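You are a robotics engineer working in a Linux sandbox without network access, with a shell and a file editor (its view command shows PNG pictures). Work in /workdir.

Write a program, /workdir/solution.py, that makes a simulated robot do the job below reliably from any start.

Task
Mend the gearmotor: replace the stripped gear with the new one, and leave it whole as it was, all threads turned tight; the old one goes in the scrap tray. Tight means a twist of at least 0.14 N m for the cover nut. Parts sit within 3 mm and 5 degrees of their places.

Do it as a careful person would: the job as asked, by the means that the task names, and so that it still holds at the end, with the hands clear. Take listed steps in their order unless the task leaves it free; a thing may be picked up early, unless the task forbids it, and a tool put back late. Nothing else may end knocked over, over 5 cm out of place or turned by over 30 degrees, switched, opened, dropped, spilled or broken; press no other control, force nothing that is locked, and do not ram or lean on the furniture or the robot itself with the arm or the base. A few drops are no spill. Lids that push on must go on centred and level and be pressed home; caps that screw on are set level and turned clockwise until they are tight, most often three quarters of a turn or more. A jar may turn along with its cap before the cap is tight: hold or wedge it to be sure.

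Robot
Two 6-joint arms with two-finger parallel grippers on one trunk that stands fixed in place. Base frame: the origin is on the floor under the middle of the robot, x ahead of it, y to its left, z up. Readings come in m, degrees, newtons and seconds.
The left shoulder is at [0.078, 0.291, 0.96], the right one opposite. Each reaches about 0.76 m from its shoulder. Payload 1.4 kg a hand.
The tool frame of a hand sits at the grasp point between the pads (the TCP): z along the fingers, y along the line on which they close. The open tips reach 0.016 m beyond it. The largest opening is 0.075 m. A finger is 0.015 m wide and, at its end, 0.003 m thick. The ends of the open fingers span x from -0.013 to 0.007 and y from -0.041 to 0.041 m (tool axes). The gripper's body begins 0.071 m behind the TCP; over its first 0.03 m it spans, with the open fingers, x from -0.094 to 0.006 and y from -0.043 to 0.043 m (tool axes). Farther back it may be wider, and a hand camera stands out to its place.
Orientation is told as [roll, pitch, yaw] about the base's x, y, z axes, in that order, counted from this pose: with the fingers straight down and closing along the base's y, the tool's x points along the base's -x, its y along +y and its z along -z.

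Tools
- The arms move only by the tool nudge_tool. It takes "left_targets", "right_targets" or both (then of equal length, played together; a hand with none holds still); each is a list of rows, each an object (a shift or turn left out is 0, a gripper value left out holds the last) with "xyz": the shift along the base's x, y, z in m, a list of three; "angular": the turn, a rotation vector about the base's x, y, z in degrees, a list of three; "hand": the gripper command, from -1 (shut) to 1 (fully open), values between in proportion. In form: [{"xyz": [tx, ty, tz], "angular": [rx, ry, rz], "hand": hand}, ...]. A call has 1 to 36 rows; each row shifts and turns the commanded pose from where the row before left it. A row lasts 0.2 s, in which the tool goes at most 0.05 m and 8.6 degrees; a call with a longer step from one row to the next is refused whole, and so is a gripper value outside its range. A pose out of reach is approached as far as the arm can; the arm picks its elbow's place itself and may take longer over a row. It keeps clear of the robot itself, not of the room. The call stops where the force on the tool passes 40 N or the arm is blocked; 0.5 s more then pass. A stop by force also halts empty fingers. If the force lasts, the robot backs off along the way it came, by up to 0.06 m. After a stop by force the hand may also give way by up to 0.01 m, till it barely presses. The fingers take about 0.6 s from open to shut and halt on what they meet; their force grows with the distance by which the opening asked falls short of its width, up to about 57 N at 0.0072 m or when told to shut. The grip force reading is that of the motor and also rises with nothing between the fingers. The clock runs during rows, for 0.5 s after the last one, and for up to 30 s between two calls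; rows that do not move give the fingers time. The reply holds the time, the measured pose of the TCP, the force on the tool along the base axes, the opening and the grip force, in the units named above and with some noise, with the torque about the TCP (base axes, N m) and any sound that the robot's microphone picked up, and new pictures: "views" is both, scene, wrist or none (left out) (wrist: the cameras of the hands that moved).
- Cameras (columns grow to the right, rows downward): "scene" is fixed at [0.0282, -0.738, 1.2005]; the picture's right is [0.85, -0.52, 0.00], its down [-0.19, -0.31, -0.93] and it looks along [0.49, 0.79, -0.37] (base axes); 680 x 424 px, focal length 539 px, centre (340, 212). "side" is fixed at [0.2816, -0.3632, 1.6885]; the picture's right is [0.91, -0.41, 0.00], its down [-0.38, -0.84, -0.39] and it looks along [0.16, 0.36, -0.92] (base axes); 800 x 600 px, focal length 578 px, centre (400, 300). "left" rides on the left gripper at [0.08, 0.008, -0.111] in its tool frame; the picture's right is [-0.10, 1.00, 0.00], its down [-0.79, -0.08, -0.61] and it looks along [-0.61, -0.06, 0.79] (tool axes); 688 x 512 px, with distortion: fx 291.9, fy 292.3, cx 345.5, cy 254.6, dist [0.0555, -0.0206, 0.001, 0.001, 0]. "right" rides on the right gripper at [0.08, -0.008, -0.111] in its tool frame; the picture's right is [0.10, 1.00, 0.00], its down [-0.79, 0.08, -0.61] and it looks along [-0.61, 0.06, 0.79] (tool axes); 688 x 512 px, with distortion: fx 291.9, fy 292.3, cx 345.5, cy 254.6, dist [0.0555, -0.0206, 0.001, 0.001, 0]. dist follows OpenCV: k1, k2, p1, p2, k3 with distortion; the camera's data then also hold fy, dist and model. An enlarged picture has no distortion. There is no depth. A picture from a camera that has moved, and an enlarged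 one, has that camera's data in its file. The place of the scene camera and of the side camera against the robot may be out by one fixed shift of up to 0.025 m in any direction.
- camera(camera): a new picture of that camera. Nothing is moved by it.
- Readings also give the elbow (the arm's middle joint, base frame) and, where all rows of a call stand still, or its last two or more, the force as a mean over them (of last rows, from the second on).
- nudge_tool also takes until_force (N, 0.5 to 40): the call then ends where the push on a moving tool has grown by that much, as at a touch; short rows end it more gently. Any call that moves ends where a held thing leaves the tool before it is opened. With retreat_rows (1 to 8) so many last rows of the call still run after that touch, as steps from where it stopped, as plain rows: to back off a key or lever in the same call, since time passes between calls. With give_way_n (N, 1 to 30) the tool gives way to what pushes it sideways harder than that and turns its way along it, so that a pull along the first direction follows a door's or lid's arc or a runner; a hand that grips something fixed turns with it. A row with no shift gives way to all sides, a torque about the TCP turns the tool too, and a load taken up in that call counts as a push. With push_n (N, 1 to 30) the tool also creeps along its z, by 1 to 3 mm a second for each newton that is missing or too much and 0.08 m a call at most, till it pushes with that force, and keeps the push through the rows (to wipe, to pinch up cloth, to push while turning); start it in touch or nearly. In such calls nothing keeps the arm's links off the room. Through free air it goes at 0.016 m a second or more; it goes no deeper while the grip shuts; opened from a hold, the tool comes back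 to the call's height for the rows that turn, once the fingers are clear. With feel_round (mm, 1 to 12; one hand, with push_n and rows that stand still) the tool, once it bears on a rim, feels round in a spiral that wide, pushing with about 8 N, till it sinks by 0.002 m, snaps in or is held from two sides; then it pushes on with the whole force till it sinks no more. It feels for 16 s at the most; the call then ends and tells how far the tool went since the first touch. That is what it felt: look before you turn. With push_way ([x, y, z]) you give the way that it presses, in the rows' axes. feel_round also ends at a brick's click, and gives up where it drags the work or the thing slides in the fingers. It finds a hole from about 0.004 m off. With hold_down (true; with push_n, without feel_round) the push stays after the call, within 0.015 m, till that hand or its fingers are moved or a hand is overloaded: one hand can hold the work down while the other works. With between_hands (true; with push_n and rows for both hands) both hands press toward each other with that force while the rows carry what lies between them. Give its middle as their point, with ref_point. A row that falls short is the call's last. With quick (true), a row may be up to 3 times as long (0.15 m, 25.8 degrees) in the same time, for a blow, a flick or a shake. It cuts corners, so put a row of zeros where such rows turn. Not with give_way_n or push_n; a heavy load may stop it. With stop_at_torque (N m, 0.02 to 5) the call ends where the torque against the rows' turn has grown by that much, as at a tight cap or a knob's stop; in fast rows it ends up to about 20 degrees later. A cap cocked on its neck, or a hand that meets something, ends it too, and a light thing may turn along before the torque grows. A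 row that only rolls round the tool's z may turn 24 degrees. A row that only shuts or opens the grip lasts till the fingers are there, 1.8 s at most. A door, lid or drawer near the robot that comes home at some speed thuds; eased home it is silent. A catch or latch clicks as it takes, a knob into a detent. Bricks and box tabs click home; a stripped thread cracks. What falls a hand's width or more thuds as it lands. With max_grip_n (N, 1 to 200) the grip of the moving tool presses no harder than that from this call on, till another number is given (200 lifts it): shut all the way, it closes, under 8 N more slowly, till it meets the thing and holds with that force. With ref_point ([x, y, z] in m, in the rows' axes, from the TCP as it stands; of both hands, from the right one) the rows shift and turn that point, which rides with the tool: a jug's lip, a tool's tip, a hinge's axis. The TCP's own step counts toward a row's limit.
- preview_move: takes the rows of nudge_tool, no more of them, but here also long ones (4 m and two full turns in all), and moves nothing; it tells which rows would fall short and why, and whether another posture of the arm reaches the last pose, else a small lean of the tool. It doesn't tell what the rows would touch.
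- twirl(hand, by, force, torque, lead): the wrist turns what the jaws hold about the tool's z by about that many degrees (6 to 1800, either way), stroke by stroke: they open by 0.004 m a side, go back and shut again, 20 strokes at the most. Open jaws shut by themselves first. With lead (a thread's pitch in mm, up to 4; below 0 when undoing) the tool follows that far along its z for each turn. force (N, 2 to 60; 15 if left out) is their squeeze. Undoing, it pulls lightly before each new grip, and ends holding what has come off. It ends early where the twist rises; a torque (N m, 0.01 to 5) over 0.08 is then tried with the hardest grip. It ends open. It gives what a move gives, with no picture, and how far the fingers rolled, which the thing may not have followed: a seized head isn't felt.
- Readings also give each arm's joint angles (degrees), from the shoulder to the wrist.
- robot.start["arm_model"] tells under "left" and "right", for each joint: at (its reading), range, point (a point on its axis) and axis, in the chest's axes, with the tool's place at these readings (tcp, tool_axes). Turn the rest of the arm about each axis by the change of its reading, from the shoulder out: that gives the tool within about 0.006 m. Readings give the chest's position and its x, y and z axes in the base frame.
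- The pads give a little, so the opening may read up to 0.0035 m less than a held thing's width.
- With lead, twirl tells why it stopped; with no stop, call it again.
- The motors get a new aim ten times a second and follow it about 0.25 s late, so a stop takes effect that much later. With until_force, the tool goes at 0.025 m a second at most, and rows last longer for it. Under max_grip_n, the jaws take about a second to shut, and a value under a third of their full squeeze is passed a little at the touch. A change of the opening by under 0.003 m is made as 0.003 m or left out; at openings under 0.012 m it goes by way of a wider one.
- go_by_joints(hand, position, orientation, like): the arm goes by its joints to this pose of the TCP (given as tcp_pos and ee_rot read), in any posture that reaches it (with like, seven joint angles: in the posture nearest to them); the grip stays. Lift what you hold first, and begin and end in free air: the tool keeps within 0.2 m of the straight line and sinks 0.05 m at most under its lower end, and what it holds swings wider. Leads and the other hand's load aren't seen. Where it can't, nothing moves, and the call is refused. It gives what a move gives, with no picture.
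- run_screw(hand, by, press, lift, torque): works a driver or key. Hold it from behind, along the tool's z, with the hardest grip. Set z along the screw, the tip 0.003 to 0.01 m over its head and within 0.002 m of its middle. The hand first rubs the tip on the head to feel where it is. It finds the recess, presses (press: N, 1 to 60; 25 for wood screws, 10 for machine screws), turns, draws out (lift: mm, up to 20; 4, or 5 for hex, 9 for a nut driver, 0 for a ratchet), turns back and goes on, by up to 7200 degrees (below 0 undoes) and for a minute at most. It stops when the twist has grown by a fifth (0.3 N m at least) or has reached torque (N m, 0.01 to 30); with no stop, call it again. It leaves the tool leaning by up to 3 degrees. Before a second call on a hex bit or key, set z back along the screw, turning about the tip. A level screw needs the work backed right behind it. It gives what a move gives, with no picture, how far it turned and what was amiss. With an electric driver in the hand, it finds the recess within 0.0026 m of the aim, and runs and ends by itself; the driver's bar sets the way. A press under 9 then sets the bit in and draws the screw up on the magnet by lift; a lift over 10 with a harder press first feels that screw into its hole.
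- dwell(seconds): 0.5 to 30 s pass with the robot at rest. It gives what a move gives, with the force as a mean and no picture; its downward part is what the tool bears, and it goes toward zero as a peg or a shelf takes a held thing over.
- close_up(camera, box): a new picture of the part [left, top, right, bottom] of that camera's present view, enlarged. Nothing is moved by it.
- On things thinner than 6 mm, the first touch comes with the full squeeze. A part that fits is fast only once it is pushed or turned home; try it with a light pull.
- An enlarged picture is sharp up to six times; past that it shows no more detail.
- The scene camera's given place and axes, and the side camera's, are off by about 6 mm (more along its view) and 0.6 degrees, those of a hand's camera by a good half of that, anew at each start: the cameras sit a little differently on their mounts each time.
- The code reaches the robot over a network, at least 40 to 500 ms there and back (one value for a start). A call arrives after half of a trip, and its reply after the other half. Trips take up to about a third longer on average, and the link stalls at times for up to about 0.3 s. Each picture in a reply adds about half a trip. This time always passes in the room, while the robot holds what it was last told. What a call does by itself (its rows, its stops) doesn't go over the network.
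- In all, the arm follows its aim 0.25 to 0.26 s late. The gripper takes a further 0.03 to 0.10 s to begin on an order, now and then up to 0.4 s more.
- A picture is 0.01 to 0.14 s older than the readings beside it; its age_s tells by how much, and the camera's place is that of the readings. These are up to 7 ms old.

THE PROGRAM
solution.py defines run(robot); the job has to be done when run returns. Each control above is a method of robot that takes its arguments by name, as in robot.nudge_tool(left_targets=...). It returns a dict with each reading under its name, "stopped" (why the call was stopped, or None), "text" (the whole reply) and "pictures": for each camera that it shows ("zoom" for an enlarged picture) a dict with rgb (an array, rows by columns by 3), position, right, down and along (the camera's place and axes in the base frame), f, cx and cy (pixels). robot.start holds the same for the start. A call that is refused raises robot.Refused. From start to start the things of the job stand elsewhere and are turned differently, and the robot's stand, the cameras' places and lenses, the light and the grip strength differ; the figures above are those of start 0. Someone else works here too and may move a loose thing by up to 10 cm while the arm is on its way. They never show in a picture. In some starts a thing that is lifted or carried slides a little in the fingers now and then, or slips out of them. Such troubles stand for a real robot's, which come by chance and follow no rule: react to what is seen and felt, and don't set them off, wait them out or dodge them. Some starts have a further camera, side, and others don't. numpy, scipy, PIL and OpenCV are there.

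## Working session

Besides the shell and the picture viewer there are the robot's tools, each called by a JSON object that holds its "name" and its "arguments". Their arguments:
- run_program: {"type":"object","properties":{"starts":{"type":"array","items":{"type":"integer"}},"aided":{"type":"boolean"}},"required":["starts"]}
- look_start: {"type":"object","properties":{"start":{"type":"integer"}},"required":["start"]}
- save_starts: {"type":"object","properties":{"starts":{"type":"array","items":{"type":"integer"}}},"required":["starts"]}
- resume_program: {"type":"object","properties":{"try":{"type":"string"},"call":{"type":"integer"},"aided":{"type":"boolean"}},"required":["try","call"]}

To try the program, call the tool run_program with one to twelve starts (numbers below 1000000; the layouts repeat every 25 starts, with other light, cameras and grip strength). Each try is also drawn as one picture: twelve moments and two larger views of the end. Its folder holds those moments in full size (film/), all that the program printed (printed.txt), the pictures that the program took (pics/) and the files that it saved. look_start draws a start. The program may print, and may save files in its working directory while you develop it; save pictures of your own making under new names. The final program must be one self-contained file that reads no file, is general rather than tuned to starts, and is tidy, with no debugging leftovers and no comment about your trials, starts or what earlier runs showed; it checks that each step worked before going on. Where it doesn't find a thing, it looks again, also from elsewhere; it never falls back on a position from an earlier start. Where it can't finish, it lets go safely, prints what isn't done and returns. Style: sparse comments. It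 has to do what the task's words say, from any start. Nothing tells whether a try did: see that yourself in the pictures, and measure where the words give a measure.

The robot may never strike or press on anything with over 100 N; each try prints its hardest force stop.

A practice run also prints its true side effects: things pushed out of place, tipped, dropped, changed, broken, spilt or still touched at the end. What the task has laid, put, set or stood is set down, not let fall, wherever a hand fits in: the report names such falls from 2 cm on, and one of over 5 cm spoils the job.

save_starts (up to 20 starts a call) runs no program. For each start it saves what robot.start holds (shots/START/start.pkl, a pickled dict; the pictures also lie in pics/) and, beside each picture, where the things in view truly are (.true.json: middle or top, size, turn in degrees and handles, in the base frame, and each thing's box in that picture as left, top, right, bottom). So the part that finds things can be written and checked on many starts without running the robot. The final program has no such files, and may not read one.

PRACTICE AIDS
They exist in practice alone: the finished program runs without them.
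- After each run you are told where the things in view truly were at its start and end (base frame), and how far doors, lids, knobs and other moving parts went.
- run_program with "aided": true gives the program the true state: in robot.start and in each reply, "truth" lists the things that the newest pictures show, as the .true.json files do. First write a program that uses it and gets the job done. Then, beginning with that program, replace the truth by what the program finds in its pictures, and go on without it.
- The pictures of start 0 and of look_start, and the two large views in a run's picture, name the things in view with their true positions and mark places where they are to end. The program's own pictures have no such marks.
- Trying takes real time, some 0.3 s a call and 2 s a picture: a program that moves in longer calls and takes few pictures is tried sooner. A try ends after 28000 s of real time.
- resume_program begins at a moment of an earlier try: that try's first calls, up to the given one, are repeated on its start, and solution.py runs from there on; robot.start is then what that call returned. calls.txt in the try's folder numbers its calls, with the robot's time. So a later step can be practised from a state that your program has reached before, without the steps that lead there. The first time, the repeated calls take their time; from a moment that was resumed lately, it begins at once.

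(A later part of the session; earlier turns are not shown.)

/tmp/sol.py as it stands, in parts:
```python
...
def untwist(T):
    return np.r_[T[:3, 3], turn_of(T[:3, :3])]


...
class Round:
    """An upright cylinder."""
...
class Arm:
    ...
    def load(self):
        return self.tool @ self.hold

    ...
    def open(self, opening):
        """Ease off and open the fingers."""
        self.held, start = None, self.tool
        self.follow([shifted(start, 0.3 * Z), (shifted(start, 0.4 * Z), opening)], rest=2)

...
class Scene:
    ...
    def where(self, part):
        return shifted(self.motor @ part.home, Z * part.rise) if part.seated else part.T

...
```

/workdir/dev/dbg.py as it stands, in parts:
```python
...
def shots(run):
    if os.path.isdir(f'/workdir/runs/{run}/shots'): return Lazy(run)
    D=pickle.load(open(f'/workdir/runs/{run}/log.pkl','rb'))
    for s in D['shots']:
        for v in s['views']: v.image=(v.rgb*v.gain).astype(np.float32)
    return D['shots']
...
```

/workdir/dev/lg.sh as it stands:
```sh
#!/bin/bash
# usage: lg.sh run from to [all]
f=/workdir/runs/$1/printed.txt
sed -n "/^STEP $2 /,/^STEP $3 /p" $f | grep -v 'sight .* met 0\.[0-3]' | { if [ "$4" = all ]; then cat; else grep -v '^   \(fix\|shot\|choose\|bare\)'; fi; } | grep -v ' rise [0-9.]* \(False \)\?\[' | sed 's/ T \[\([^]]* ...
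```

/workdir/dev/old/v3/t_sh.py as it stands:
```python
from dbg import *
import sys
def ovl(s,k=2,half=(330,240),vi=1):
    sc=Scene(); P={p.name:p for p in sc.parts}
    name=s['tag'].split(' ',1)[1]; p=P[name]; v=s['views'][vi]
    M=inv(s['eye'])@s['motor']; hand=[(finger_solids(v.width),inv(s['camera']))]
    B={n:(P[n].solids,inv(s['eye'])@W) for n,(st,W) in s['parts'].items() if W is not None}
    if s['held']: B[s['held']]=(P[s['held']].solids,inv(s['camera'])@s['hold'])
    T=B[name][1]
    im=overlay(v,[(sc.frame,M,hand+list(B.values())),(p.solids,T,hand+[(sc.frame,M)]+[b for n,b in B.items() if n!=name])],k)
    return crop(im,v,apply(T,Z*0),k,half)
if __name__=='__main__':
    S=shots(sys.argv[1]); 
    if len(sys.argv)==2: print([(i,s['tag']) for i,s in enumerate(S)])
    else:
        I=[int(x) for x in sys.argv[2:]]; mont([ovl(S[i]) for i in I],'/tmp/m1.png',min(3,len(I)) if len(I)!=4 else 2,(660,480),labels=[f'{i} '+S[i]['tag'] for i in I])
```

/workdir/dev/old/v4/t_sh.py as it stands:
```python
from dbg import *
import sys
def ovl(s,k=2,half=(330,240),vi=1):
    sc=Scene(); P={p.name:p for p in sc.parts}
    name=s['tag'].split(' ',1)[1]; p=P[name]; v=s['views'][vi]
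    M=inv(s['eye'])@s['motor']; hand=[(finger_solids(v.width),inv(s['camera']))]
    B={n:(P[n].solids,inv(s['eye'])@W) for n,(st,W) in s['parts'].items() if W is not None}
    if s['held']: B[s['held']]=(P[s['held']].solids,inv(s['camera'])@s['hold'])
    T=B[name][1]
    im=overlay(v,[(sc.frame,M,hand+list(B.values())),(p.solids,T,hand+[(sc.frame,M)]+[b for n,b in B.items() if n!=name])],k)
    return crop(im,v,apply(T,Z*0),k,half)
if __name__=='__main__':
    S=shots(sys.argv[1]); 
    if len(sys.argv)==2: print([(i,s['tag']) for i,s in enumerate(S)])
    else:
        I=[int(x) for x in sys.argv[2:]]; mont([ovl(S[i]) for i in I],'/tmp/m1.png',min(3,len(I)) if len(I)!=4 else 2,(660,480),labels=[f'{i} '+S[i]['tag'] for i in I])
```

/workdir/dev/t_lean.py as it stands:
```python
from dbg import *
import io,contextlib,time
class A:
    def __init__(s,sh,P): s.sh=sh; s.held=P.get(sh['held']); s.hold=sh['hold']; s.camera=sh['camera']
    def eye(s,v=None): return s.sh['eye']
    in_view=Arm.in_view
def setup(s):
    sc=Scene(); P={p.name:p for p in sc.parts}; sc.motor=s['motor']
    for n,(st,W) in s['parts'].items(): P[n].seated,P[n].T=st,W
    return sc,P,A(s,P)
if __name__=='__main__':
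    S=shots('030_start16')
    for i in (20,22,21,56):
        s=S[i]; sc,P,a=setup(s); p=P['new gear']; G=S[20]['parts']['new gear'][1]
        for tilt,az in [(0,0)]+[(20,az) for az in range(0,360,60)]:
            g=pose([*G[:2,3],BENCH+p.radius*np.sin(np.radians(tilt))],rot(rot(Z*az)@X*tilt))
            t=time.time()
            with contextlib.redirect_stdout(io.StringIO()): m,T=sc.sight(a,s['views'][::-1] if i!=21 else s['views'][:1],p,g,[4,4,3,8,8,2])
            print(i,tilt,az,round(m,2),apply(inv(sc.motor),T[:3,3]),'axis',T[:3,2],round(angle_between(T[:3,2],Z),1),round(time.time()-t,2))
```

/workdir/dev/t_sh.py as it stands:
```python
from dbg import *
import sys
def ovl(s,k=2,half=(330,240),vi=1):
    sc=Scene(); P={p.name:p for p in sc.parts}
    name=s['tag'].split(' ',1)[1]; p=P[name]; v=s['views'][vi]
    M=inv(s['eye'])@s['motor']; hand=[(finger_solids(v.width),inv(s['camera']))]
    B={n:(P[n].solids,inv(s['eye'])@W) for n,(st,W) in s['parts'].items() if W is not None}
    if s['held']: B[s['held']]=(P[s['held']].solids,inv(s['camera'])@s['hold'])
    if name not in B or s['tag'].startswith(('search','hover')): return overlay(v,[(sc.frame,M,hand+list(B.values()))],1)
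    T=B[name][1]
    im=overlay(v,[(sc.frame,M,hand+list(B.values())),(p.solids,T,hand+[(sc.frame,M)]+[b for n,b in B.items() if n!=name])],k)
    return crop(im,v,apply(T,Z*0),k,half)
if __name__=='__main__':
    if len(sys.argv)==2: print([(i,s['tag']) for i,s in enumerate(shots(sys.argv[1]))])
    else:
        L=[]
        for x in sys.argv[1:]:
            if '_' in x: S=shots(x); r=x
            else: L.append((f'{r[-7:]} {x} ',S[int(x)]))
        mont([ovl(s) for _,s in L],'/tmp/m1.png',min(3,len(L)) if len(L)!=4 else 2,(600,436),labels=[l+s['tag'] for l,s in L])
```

```bash
cd /workdir; grep -h "sight gold gear" -B2 runs/031_start1*/printed.txt | grep -A1 "held gold" | grep sight | cut -c1-100; for s in 117 120; do W=150 bash dev/lg.sh 031_start$s 11 12 all | grep -v "colour\|fix\|choose" | head -32; done
```

```text
   sight gold gear met 0.84 d [ 1.04  0.47 -1.01 -0.15  1.06  0.  ]
   sight gold gear met 0.71 d [ 0.38  0.   -0.08  0.01  0.52 -0.  ]
   sight gold gear met 0.77 d [ 0.36 -0.36 -0.09 -0.29  1.03  0.  ]
   sight gold gear met 0.45 d [-0.73 -0.01 -0.83  0.12  1.03  0.  ]
   sight gold gear met 0.86 d [ 0.68 -0.86  0.13 -0.06 -0.15  0.  ]
   sight gold gear met 0.52 d [ 0.9  -0.88 -0.11 -0.14  0.52 -0.  ]
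   sight gold gear met 0.49 d [ 0.38  0.18 -0.21 -0.35  0.09  0.  ]
   sight gold gear met 0.54 d [-0.74  0.44 -3.   -0.3   1.61  0.  ]
   sight gold gear met 0.87 d [-0.12 -0.5   0.02 -0.16 -0.11 -0.  ]
   sight gold gear met 0.46 d [ 0.91  0.15 -0.4   0.1   2.08 -0.  ]
   sight gold gear met 0.58 d [ 0.75 -0.09 -1.18 -0.51  1.04 -0.  ]
   sight gold gear met 0.46 d [ 0.69  0.51 -0.42 -0.09  0.55  0.  ]
   sight gold gear met 0.36 d [ 0.31 -0.41  0.21 -0.11  3.06 -0.  ]
   sight gold gear met 0.34 d [-0.04 -0.37 -0.02 -0.02  2.93 -0.  ]
   sight gold gear met 0.38 d [ 0.17 -0.73 -0.06  0.27  3.21 -0.  ]
   sight gold gear met 0.31 d [ 0.16 -0.56  0.01  0.59  1.96  0.  ]
   sight gold gear met 0.32 d [ 0.04 -0.19 -0.07  0.15  1.01  0.  ]
   sight gold gear met 0.39 d [-0.14  0.19 -0.33 -0.26  1.53  0.  ]
   sight gold gear met 0.66 d [ 0.17 -0.58 -0.27 -0.04  0.6  -0.  ]
STEP 11 call 356 real 1713
== refit gold gear at 636.6
 shot 34 over gold gear
 sight gold gear met 0.84 d [-1.54 2.03 0.48 -0.02 0.76 -0. ]
 shot 35 over gold gear
 sight gold gear met 0.87 d [ 1.3 -1.22 0.75 -0.19 0.09 0. ]
 648.4 r at gold gear [ 70.12 -142.75 6.73] w 23.5 F [-1.5 0.4 1. ] T[ 0.05 -0.01 0.03] 
 649.6 r gripped [ 69.74 -142.68 6.82] w 11.9 F [ 1. -0.7 1.2] T[ 0.02 -0.02 0. ] 
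 shot 36 held gold gear
 sight gold gear met 0.49 d [ 0.38 0.18 -0.21 -0.35 0.09 0. ]
 sight gold gear met 0.48 d [-0.1 0.09 0.55 -2.59 6.47 -0. ]
 661.1 r pushed -9.0 [22.24 -0.19 80.03] w 11.9 F [-1.3 0.1 0.1] T[ 0.01 0.01 -0.04] 
 662.5 r waggle -1.0 by 0: -0.2 [21.66 0.41 73.84] w 11.9 F [-1.5 -0.1 2.8] T[ 0. 0.03 -0.01] 
 shot 37 over gold gear
 seat 0.47 4.4
Trouble: the gold gear stands too high.
 shot 38 over gold gear
 678.0 r at gold gear [23.02 -0.77 85.21] w 24.8 F [-0.9 0. -0.4] T[0.02 0.02 0. ] 
 679.3 r gripped [22.52 -0.88 84.81] w 12.7 F [-0.8 -0.2 -0.8] T[0.02 0. 0. ] 
 681.1 r drawn [23.1 0.09 95.65] w 12.7 F [ 0.4 -0.3 -1.4] T[0.02 0. 0.02] 
 shot 39 held gold gear
 sight gold gear met 0.54 d [-0.74 0.44 -3. -0.3 1.61 0. ]
 sight gold gear met 0.55 d [ 0.05 0.56 -4.54 -0.52 3.15 -0. ]
 689.2 r pushed -9.3 [23.48 -0.25 79.68] w 12.7 F [-0.1 -0.8 -0.4] T[ 0.02 -0.01 -0.01] 
 690.6 r waggle -1.0 by 0: 1.5 [22.46 0.06 75.48] w 12.7 F [ 0. -0.2 4.4] T[ 0.02 0.01 -0.01] 
 shot 40 over gold gear
 seat 0.59 1.3
STEP 12 call 402 real 1889
STEP 11 call 331 real 1710
== refit gold gear at 638.6
 shot 32 over gold gear
 sight gold gear met 0.87 d [-2.12 0.96 2. 0.27 0.91 0. ]
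 shot 33 over gold gear
 sight gold gear met 0.87 d [ 0.06 -2.75 -0.35 -0.17 0.35 0. ]
 654.3 l at gold gear [-122.01 -95.81 7.12] w 23.3 F [-2. -1.3 0.3] T[-0.05 -0.07 0.02] 
 655.7 l gripped [-121.91 -95.36 7.13] w 11.8 F [-0.3 -0.3 -0.3] T[ 0.03 0.01 -0.05] 
 shot 34 held gold gear
 sight gold gear met 0.46 d [ 0.91 0.15 -0.4 0.1 2.08 -0. ]
 sight gold gear met 0.57 d [0.23 0.25 0.03 2.92 5.62 0.02]
 670.4 l pushed -3.4 [20.62 -0.13 85.64] w 11.8 F [0.4 0. 3.8] T[ 0.04 0.05 -0.01] 
 673.0 l pushed -1.6 [19.38 -0.76 87.44] w 11.8 F [ 0.3 -0.7 4.8] T[ 0.11 0.06 -0.03] 
 680.4 l spiral -2.3 [19.95 -0.99 86.72] w 11.8 F [0.7 0. 3.6] T[ 0.14 0.03 -0.02] 
 shot 35 held gold gear
 sight gold gear met 0.58 d [ 0.75 -0.09 -1.18 -0.51 1.04 -0. ]
 687.2 l pushed -2.8 [19.75 -0.87 86.21] w 11.8 F [ 1.1 -1.2 4.9] T[0.14 0.09 0.01] 
 700.2 l spiral -4.8 [20.08 -0.81 84.2 ] w 11.8 F [ 1.5 -1.2 2.6] T[ 0.11 -0.01 0. ] 
 702.0 l waggle -1.0 by 0: 9.7 [20. -0.81 83.72] w 11.8 F [-0.6 -1. 8.2] T[ 0.17 0.01 -0.01] 
 707.9 l waggle -1.0 by 6: 8.0 [20.04 -0.67 81.95] w 11.8 F [-0.7 -1. 6.3] T[ 0.15 -0.01 -0.02] 
 713.7 l waggle -1.0 by 12: 5.2 [20.76 -0.56 79.16] w 11.8 F [-2.1 0.8 5.3] T[ 0.01 -0.03 -0.03] 
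Trouble: the gold gear would not go down.
 shot 36 hover gold gear
 bare 1.0 0 of 184
 726.2 l down 5 [162.64 -77.02 4.65] w 11.8 F [-0.9 0.6 5.3] T[0.1 0.01 0.01] 
 shot 37 over gold gear
 sight gold gear met 0.85 d [-2.04 -1.17 1.86 -0.15 0.72 0. ]
 shot 38 over gold gear
 sight gold gear met 0.85 d [ 0.74 2.84 -0.24 0.09 0.58 -0. ]
 743.7 l at gold gear [160.57 -77.08 8.13] w 25.2 F [ 0.8 -1.5 0.5] T[0. 0.01 0. ] 
 745.1 l gripped [160.31 -77.25 8.03] w 11.8 F [-1.2 0. 0.9] T[ 0.02 0.03 -0.02] 
 shot 39 held gold gear
```

```bash
cd /workdir; python dev/t_sh.py 031_start121 39 51 38 031_start120 34 031_start117 36 37
```

```text
(no output)
```

View /tmp/m1.png

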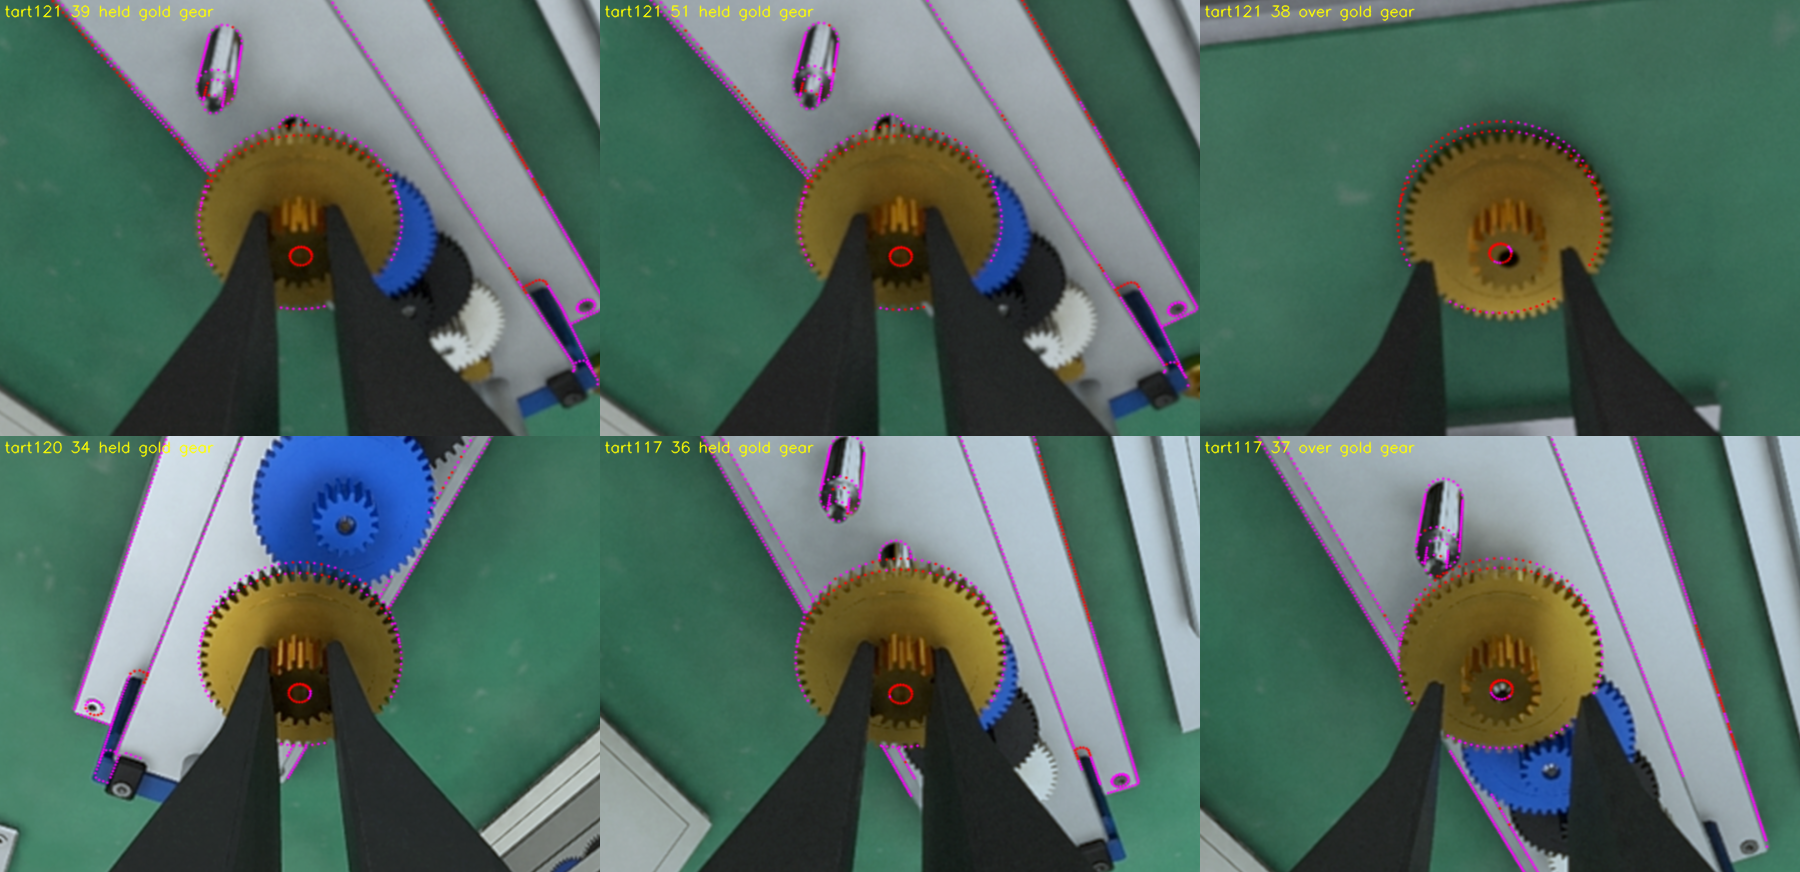

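```bash
cd /workdir/dev; cat > t_gold.py <<'E'
from t_lean import *
import glob,sys
def quiet(f,*a):
    with contextlib.redirect_stdout(io.StringIO()): return f(*a)
name=sys.argv[1]
runs=[r.split('/')[-1] for r in sorted(glob.glob('/workdir/runs/03[01]_*'))]
D=[]
for r in runs:
    S=shots(r); n=0
    for i in range(len(S)):
        d=pickle.load(open(f'/workdir/runs/{r}/shots/{i}.pkl','rb'))
        if d['tag'].endswith(name) and not d['tag'].startswith('hover'):
            kind='held' if d['held'] else 'seated' if d['parts'][name][0] else 'bench'
            if sum(1 for x in D if x[0]==r and x[1]==kind)<2: D.append((r,kind,S[i]))
def variants(p):
    R,st=p.radius,p.stuff; rest=p.solids[2:]
    pin=lambda stuff:[Round(0,0,8,5,14.9,st,False),Round(0,0,2.2,14.9,15,stuff,samples=24)] if st==BRASS else rest
    yield 'now',p.solids
    yield 'bore untyped',p.solids[:2]+pin(st)
    yield 'disc',[Round(0,0,R,4.9,5,st)]+pin(SHADE)
    yield 'disc, untyped',[Round(0,0,R,4.9,5,st)]+pin(st)
    yield 'disc-.4',[Round(0,0,R-.4,4.9,5,st)]+pin(SHADE)
    if st==BRASS:
        yield 'disc+pinion',[Round(0,0,R,4.9,5,st),Round(0,0,7.6,5,14.8,st,False),Round(0,0,7.6,14.8,14.9,st),Round(0,0,2.2,14.9,15,st,samples=16)]
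for label,solids in variants(setup(D[0][2])[1][name]):
    out={}
    for r,kind,s in D:
        sc,P,a=setup(s); p=P[name]; p.solids=solids; views=s['views'][::-1]
        if kind=='seated': m,z=quiet(sc.on_pin,a,views,p); G=sc.where(p); T=quiet(sc.sight,a,views,p,G,(2,2,1.5,1,1,2))[1]; out.setdefault(kind,[]).append((m,z,*untwist(inv(G)@T)[:5]))
        else:
            G=s['tool']@s['hold'] if kind=='held' else p.T
            m,T=quiet(sc.sight,a,views,p,G,(2,2,1.5,1,1,2)); out.setdefault(kind,[]).append((m,0,*untwist(inv(G)@T)[:5]))
    for k,v in out.items():
        v=np.array(v); print(f'{label:14s}{k:7s}n{len(v)} met min {v[:,0].min():.2f} p10 {np.percentile(v[:,0],10):.2f} med {np.median(v[:,0]):.2f} rise max {v[:,1].max():.1f} mean',v[:,2:].mean(0),'sd',v[:,2:].std(0))
E
python t_gold.py "gold gear"; python t_gold.py "output gear"
```

```text
now           seated n46 met min 0.43 p10 0.48 med 0.63 rise max 4.4 mean [-0.27  0.21  0.12 -1.17  0.81] sd [0.51 0.35 0.69 0.51 2.54]
now           bench  n44 met min 0.80 p10 0.84 med 0.88 rise max 0.0 mean [0.44 0.1  0.51 0.04 0.42] sd [2.04 1.27 0.49 0.15 0.28]
now           held   n25 met min 0.34 p10 0.42 med 0.58 rise max 0.0 mean [ 0.19 -0.14 -0.34 -0.05  1.19] sd [0.5  0.43 0.65 0.21 0.89]
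bore untyped  seated n46 met min 0.53 p10 0.59 med 0.77 rise max 2.3 mean [-0.32  0.16 -0.09 -0.7   0.32] sd [0.55 0.38 0.68 0.34 1.4 ]
bore untyped  bench  n44 met min 0.80 p10 0.84 med 0.88 rise max 0.0 mean [0.44 0.1  0.51 0.04 0.4 ] sd [2.04 1.27 0.49 0.16 0.26]
bore untyped  held   n25 met min 0.47 p10 0.54 med 0.67 rise max 0.0 mean [ 0.13 -0.13 -0.36 -0.16  1.04] sd [0.51 0.42 0.64 0.3  0.64]
disc          seated n46 met min 0.49 p10 0.57 med 0.67 rise max 2.8 mean [-0.22 -0.48  0.62 -0.24  0.68] sd [0.88 0.6  0.57 0.77 1.25]
disc          bench  n44 met min 0.43 p10 0.65 med 0.82 rise max 0.0 mean [-0.01  0.14  0.75  0.04  0.28] sd [2.2  1.27 0.46 0.21 0.82]
disc          held   n25 met min 0.49 p10 0.55 med 0.64 rise max 0.0 mean [-1.3  -0.05  0.32 -0.1   0.29] sd [0.79 0.42 0.7  0.41 1.34]
disc, untyped seated n46 met min 0.62 p10 0.70 med 0.78 rise max 2.7 mean [-0.25 -0.51  0.74 -0.28  0.55] sd [0.95 0.56 0.62 0.78 1.41]
disc, untyped bench  n44 met min 0.49 p10 0.64 med 0.83 rise max 0.0 mean [0.01 0.14 0.7  0.05 0.15] sd [2.18 1.27 0.45 0.19 1.04]
disc, untyped held   n25 met min 0.50 p10 0.59 med 0.68 rise max 0.0 mean [-1.37 -0.04  0.27 -0.16  0.26] sd [0.74 0.44 0.68 0.37 1.45]
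disc-.4       seated n46 met min 0.48 p10 0.52 med 0.63 rise max 4.0 mean [-0.4  -0.92  1.81 -0.1   0.63] sd [1.54 0.67 0.55 0.87 1.09]
disc-.4       bench  n44 met min 0.51 p10 0.66 med 0.84 rise max 0.0 mean [-0.64  0.22  1.88  0.03 -0.05] sd [2.13 1.28 0.48 0.17 0.8 ]
disc-.4       held   n25 met min 0.46 p10 0.51 med 0.64 rise max 0.0 mean [-2.4   0.02  1.58 -0.11  0.03] sd [0.89 0.45 0.75 0.4  1.27]
disc+pinion   seated n46 met min 0.56 p10 0.65 med 0.73 rise max 2.5 mean [-0.3  -0.56  0.77 -0.21  0.57] sd [0.97 0.58 0.59 0.74 1.33]
disc+pinion   bench  n44 met min 0.42 p10 0.62 med 0.77 rise max 0.0 mean [0.07 0.13 0.68 0.07 0.17] sd [2.14 1.28 0.48 0.2  0.92]
disc+pinion   held   n25 met min 0.52 p10 0.59 med 0.67 rise max 0.0 mean [-1.35 -0.04  0.28 -0.13  0.44] sd [0.67 0.43 0.7  0.34 1.23]
now           seated n46 met min 0.46 p10 0.59 med 0.68 rise max 0.8 mean [-0.07  0.43 -0.04 -0.4  -0.03] sd [0.16 0.3  0.26 0.34 0.17]
now           bench  n44 met min 0.69 p10 0.75 med 0.80 rise max 0.0 mean [ 0.16 -0.03  0.35  0.01  0.19] sd [1.71 1.1  0.47 0.25 0.34]
now           held   n22 met min 0.54 p10 0.54 med 0.63 rise max 0.0 mean [ 0.11  0.    0.08 -0.1   0.17] sd [0.41 0.58 0.32 0.36 0.52]
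bore untyped  seated n46 met min 0.46 p10 0.59 med 0.68 rise max 0.8 mean [-0.07  0.43 -0.04 -0.4  -0.03] sd [0.16 0.3  0.26 0.34 0.17]
bore untyped  bench  n44 met min 0.69 p10 0.75 med 0.80 rise max 0.0 mean [ 0.16 -0.03  0.35  0.01  0.19] sd [1.71 1.1  0.47 0.25 0.34]
bore untyped  held   n22 met min 0.54 p10 0.54 med 0.63 rise max 0.0 mean [ 0.11  0.    0.08 -0.1   0.17] sd [0.41 0.58 0.32 0.36 0.52]
disc          seated n46 met min 0.50 p10 0.62 med 0.75 rise max 1.9 mean [-0.07 -0.15  0.41 -0.57 -0.04] sd [0.16 0.45 0.44 0.32 0.14]
disc          bench  n44 met min 0.57 p10 0.67 med 0.78 rise max 0.0 mean [ 0.1  -0.04  0.34  0.    0.25] sd [1.71 1.11 0.43 0.25 0.32]
disc          held   n22 met min 0.39 p10 0.57 med 0.70 rise max 0.0 mean [-0.65  0.01  0.51  0.05  0.08] sd [0.66 0.54 0.56 0.31 0.57]
disc, untyped seated n46 met min 0.50 p10 0.62 med 0.75 rise max 1.9 mean [-0.07 -0.15  0.41 -0.57 -0.04] sd [0.16 0.45 0.44 0.32 0.14]
disc, untyped bench  n44 met min 0.57 p10 0.67 med 0.78 rise max 0.0 mean [ 0.1  -0.04  0.34  0.    0.25] sd [1.71 1.11 0.43 0.25 0.32]
disc, untyped held   n22 met min 0.39 p10 0.57 med 0.70 rise max 0.0 mean [-0.65  0.01  0.51  0.05  0.08] sd [0.66 0.54 0.56 0.31 0.57]
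disc-.4       seated n46 met min 0.47 p10 0.62 med 0.74 rise max 3.7 mean [-0.13 -0.72  1.26 -0.12 -0.02] sd [0.22 0.64 0.63 0.39 0.2 ]
disc-.4       bench  n44 met min 0.57 p10 0.71 med 0.79 rise max 0.0 mean [-0.59 -0.09  1.43  0.02 -0.24] sd [1.68 1.14 0.45 0.25 0.33]
disc-.4       held   n22 met min 0.38 p10 0.59 med 0.69 rise max 0.0 mean [-1.63  0.06  1.57  0.06 -0.3 ] sd [0.63 0.55 0.63 0.3  0.6 ]
```

```bash
cd /workdir; sed -n 162,196p runs/031_start116/printed.txt | cut -c1-200; echo; sed -n 392,420p runs/031_start111/printed.txt | grep -v "sight.*met 0.[0-4]\|colour" | cut -c1-160; sed -n 515,545p runs/031_start111/printed.txt | grep -v "sight.*met 0.[0-4]\|colour" | cut -c1-160; echo; sed -n 560,590p runs/031_start113/printed.txt | grep -v "sight.*met 0.[0-4]\|colour" | cut -c1-160
```

```text
== remove first nut at 63.3
   choose first nut 
   choose first nut r0:-0.25 r20:0.90 r30:0.85 r40:0.70
   choose first nut 
   choose first nut r0:-0.25 r20:0.90 r30:0.85 r40:0.70
   fix right True  0.81 maha 3.5 dtool [-1.45 -2.59 -3.21] [-0.32  0.46 -0.1 ] [15. 44. 65. 47. 92. -2.]
   fix right True  0.86 maha 10.4 dtool [-1.65 -2.56 -1.62] [-0.53  0.12  0.49] [ 13.  60.  36.  79. 111. -87.]
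   fix right True  0.86 maha 17.8 dtool [-0.47 -0.23 -2.19] [1.53 0.3  0.14] [18. 58. 37. 77. 72. 83.]
   stroke right 20 -65 95
   92.6 r rise 0.36 [-97.87   0.85 102.96] w 18.7 F [-4.5  0.6 -0.5] T [-0.02  0.14 -0.04] 
   99.7 r rise 0.71 [-99.46   0.14 107.35] w 18.7 F [ 3.7 -0.2  0.9] T [ 0.03  0.   -0.07] 
  106.5 r rise 1.07 [-98.55   0.61 107.66] w 18.5 F [-4.8 -0.7 -0.8] T [ 0.03 -0.19 -0.03] 
  113.3 r rise 1.42 [-97.57   1.61 106.71] w 18.5 F [-3.1 -1.  -0.7] T [-0.03 -0.21 -0.02] 
  120.2 r rise 1.78 [-98.41   0.29 107.88] w 18.7 F [-4.8 -0.5  0.1] T [ 0.04 -0.31 -0.01] 
  127.1 r rise 2.13 [-98.24   1.68 109.15] w 18.7 F [-4.   0.  -0.1] T [ 0.04 -0.13 -0.01] 
  133.7 r rise 2.49 [-98.33   1.68 108.81] w 18.2 F [-5.5 -1.2 -0.1] T [-0.12 -0.17 -0.08] 
  140.7 r rise 2.84 [-98.58   1.61 110.79] w 18.7 F [-4.  -1.6 -0.1] T [-0.05 -0.2   0.01] 
  147.7 r rise 3.20 [-97.83   2.38 109.57] w 18.7 F [-1.5  0.7  0.1] T [-0.12 -0.1  -0.04] 
  154.6 r rise 3.56 [-98.29   1.2  110.85] w 18.2 F [-5.  -0.8 -0.2] T [ 0.04 -0.27 -0.05] 
  161.6 r rise 3.91 [-98.97   0.28 109.83] w 18.7 F [-6.2 -1.8  0.3] T [ 0.01 -0.31 -0.05] 
  168.5 r rise 4.27 [-97.46   1.64 110.17] w 18.7 F [-1.8 -1.7 -0.1] T [-0.01  0.14 -0.03] 
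  169.8 r pulled, rose by 1.4 [-97.91   1.36 111.52] w 18.7 F [-2.2 -0.5 -2.6] T [-0.02 -0.19 -0.04] 
  177.5 r rise 4.62 [-98.17   1.2  110.49] w 18.2 F [-0.8  0.3 -0.5] T [-0.06  0.03 -0.01] 
  178.8 r pulled, rose by 1.9 [-99.12   1.21 112.43] w 18.2 F [ 1.7  0.6 -4.1] T [ 0.03 -0.22  0.02] 
  186.5 r rise 4.80 [-99.34  -1.95 112.03] w 18.7 F [-4.2 -1.  -0.4] T [-0.02 -0.03 -0.02] 
  187.8 r pulled, rose by 15.8 [-101.11   -1.3   127.85] w 18.7 F [-5.5 -1.3 -2.3] T [ 0.   -0.08  0.02] 
   lags: q [ 13.46  62.13  27.42  75.97 110.92 -80.39] cmd [ 13.48  60.97  31.97  79.73 110.86 -80.66] [-28.46  -6.92 -14.77] [-5.1 -1.1 -1.8]
Trouble: the right arm is held back.
   fix right True  0.88 maha 1.4 dtool [ 0.17 -0.93 -0.7 ] [-0.06  0.   -0.24] [27. 53. 47. 61. 77. 40.]
   shot 2 hover first nut
   bare 1.0 0 of 69
  201.3 r down 5 [-150.19  -73.35   -1.43] w 18.7 F [-1.  -1.1  2.7] T [ 0.    0.04 -0.01] 
STEP 1 call 107 real 528
== remove second nut at 204.6
   choose second nut 

   sight scrap tray met 0.6 d [ 6.06  3.18  0.26 -0.74  0.28 -9.11]
   sight scrap tray met 0.59 d [-6.69  4.05  0.26 -0.77 -0.36  1.11]
   sight scrap tray met 0.6 d [-10.69   4.04   0.26  -0.78  -0.35   1.1 ]
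   tray 0.6 [ 8.22 -3.96  0.26 -0.76  0.23 -1.52]
   found scrap tray [378.82  -0.64   0.26] tilt 0.8
   follow: ['time: 530.6', "right joints allow a turn about the tool's z of: [100.0, -140.0]", 'stopped in row 8 (right hand): the held thing left the tool; the
Trouble: stopped in row 8 (right hand): the held thing left the tool; the commanded pose is now the measured one.
   shot 19 search new gear
   sight stripped gear met 0.65 d [ 0.25  1.62  0.45  1.98 -3.6   0.01]
   sight stripped gear met 0.64 d [ -0.21   0.79  -1.94 -12.87  -3.14   0.01]
   sight stripped gear met 0.64 d [-0.74  2.44  0.68 -3.31 13.1  -0.03]
   sight stripped gear met 0.71 d [ 0.26 -2.2   0.56  2.51 -3.56 -0.  ]
   sight stripped gear met 0.64 d [ -0.23   0.61  -2.31 -11.94  -3.06   0.01]
   sight stripped gear met 0.52 d [-0.82 -0.03 -0.78 -9.08 14.85 -0.  ]
   sight stripped gear met 0.55 d [-0.9   2.04  0.04 -3.   13.92  0.01]
   found stripped gear [378.35  -4.18   0.56] tilt 4.4
STEP 8 call 281 real 1407
   fix left True  0.69 maha 6.8 dtool [-1.17  0.39 -0.17] [ 0.24 -0.14 -0.01] [-37.  39.  95.  30. 100. -38.]
   shot 37 over output gear
   sight output gear met 0.78 d [-1.66  1.75  0.24  0.19  0.17 -0.  ]
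  687.4 l at output gear [139.86 -95.54  22.17] w 17.1 F [-1.7  1.4  0.8] T [ 0.01 -0.05 -0.01] 
  688.7 l gripped [140.16 -95.38  22.51] w 4.8 F [ 0.6 -0.3  0.7] T [-0.05  0.01  0.02] 
   follow: ['time: 690.2', "left joints allow a turn about the tool's z of: [160.0, -80.0]", 'stopped in row 5 (left hand): the held thing left the tool; the co
Trouble: stopped in row 5 (left hand): the held thing left the tool; the commanded pose is now the measured one.
   fix left True  0.77 maha 2.1 dtool [0.72 1.39 0.73] [ 0.04 -0.09  0.25] [-38.  48.  45.  78.  88.  37.]
   shot 38 search new gear
   sight output gear met 0.74 d [ 1.41  1.82  2.32  0.34  0.32 -0.  ]
   sight output gear met 0.52 d [  0.04   1.24   0.55 -10.74   0.35  -0.  ]
   sight output gear met 0.53 d [-0.13  0.6  -0.47 -8.25 -8.79  0.  ]
   sight output gear met 0.56 d [  0.77  -0.42  -2.71  -6.21 -15.3   -0.  ]
   sight output gear met 0.64 d [-0.29 -0.19 -2.79 -2.56  4.7   0.  ]
   sight output gear met 0.68 d [-0.95 -0.47 -2.46 -9.03 19.55  0.03]
   sight output gear met 0.56 d [ 0.33  1.33  0.97 -2.61 15.31  0.02]
   found output gear [135.89 -96.89   2.32] tilt 0.5
   choose output gear l0:1.38 l10:1.88 l20:1.90 l30:1.85 l40:1.80 r40:1.30
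   choose output gear l0:1.38 l10:1.88 l20:1.90 l30:1.85 l40:1.80 r40:1.30
   fix left True  0.74 maha 1.9 dtool [-0.05 -0.52 -1.63] [ 0.09  0.1  -0.31] [-37.  30.  88.  45. 100. -37.]
   shot 39 over output gear
   sight output gear met 0.82 d [ 0.66 -0.55  0.58 -0.03  0.14  0.  ]
   fix left True  0.77 maha 8.7 dtool [-0.74 -1.11 -0.4 ] [ 0.06 -0.23 -0.2 ] [-37.  38.  97.  29. 100. -37.]
   shot 40 over output gear

   fix left True  0.59 maha 12.5 dtool [ 2.34  1.16 -1.35] [ 0.1  -0.13  0.46] [-10.  21. 131.  29.  88.  79.]
   shot 44 over cover
   sight cover met 0.94 d [ 0.23 -0.82  0.72 -0.01  0.35  0.32]
  737.8 l at cover [-160.41 -135.41   10.67] w 19.9 F [-0.7 -0.4  1.7] T [-0.01  0.03  0.01] 
  739.1 l gripped [-160.34 -135.17   11.1 ] w 7.3 F [-0.7 -0.7  1.2] T [ 0.12  0.03 -0.02] 
   follow: ['time: 740.5', "left joints allow a turn about the tool's z of: [30.0, -210.0]", 'stopped in row 4 (left hand): the held thing left the tool; the co
Trouble: stopped in row 4 (left hand): the held thing left the tool; the commanded pose is now the measured one.
   fix left True  0.91 maha 3.4 dtool [-0.62 -0.91  0.57] [-0.16  0.09 -0.33] [ -6.   7. 107.  59.  89.  35.]
   shot 45 search new gear
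   sight cover met 0.87 d [ 1.51  0.09  0.47  1.78 -0.56  0.67]
   found cover [-160.35 -134.31    0.47] tilt 1.9
   choose cover l0:1.70 l0:1.28 l10:1.65 l10:0.96 l20:1.59 l30:1.54 l40:0.97
   choose cover l0:1.70 l0:1.28 l10:1.65 l10:0.96 l20:1.59 l30:1.54 l40:1.49 r40:1.50
   fix left True  0.72 maha 3.9 dtool [0.45 1.06 1.36] [ 0.15 -0.2   0.38] [-10.   6. 122.  53.  88.  79.]
   shot 46 over cover
   sight cover met 0.91 d [-0.52 -1.35  0.68 -0.73  0.58  0.22]
   fix left True  0.66 maha 16.1 dtool [ 3.13 -0.18 -2.5 ] [-0.1  -0.28  0.11] [-10.  21. 132.  28.  89.  79.]
   shot 47 over cover
   sight cover met 0.95 d [0.86 0.85 0.52 0.13 0.1  0.22]
  761.0 l at cover [-160.05 -134.35    9.67] w 19.0 F [-0.6 -0.3  0.6] T [0.02 0.   0.02] 
  762.4 l gripped [-160.03 -134.22    9.7 ] w 7.3 F [-0.1 -0.1 -0.2] T [ 0.07 -0.02  0.  ] 
```

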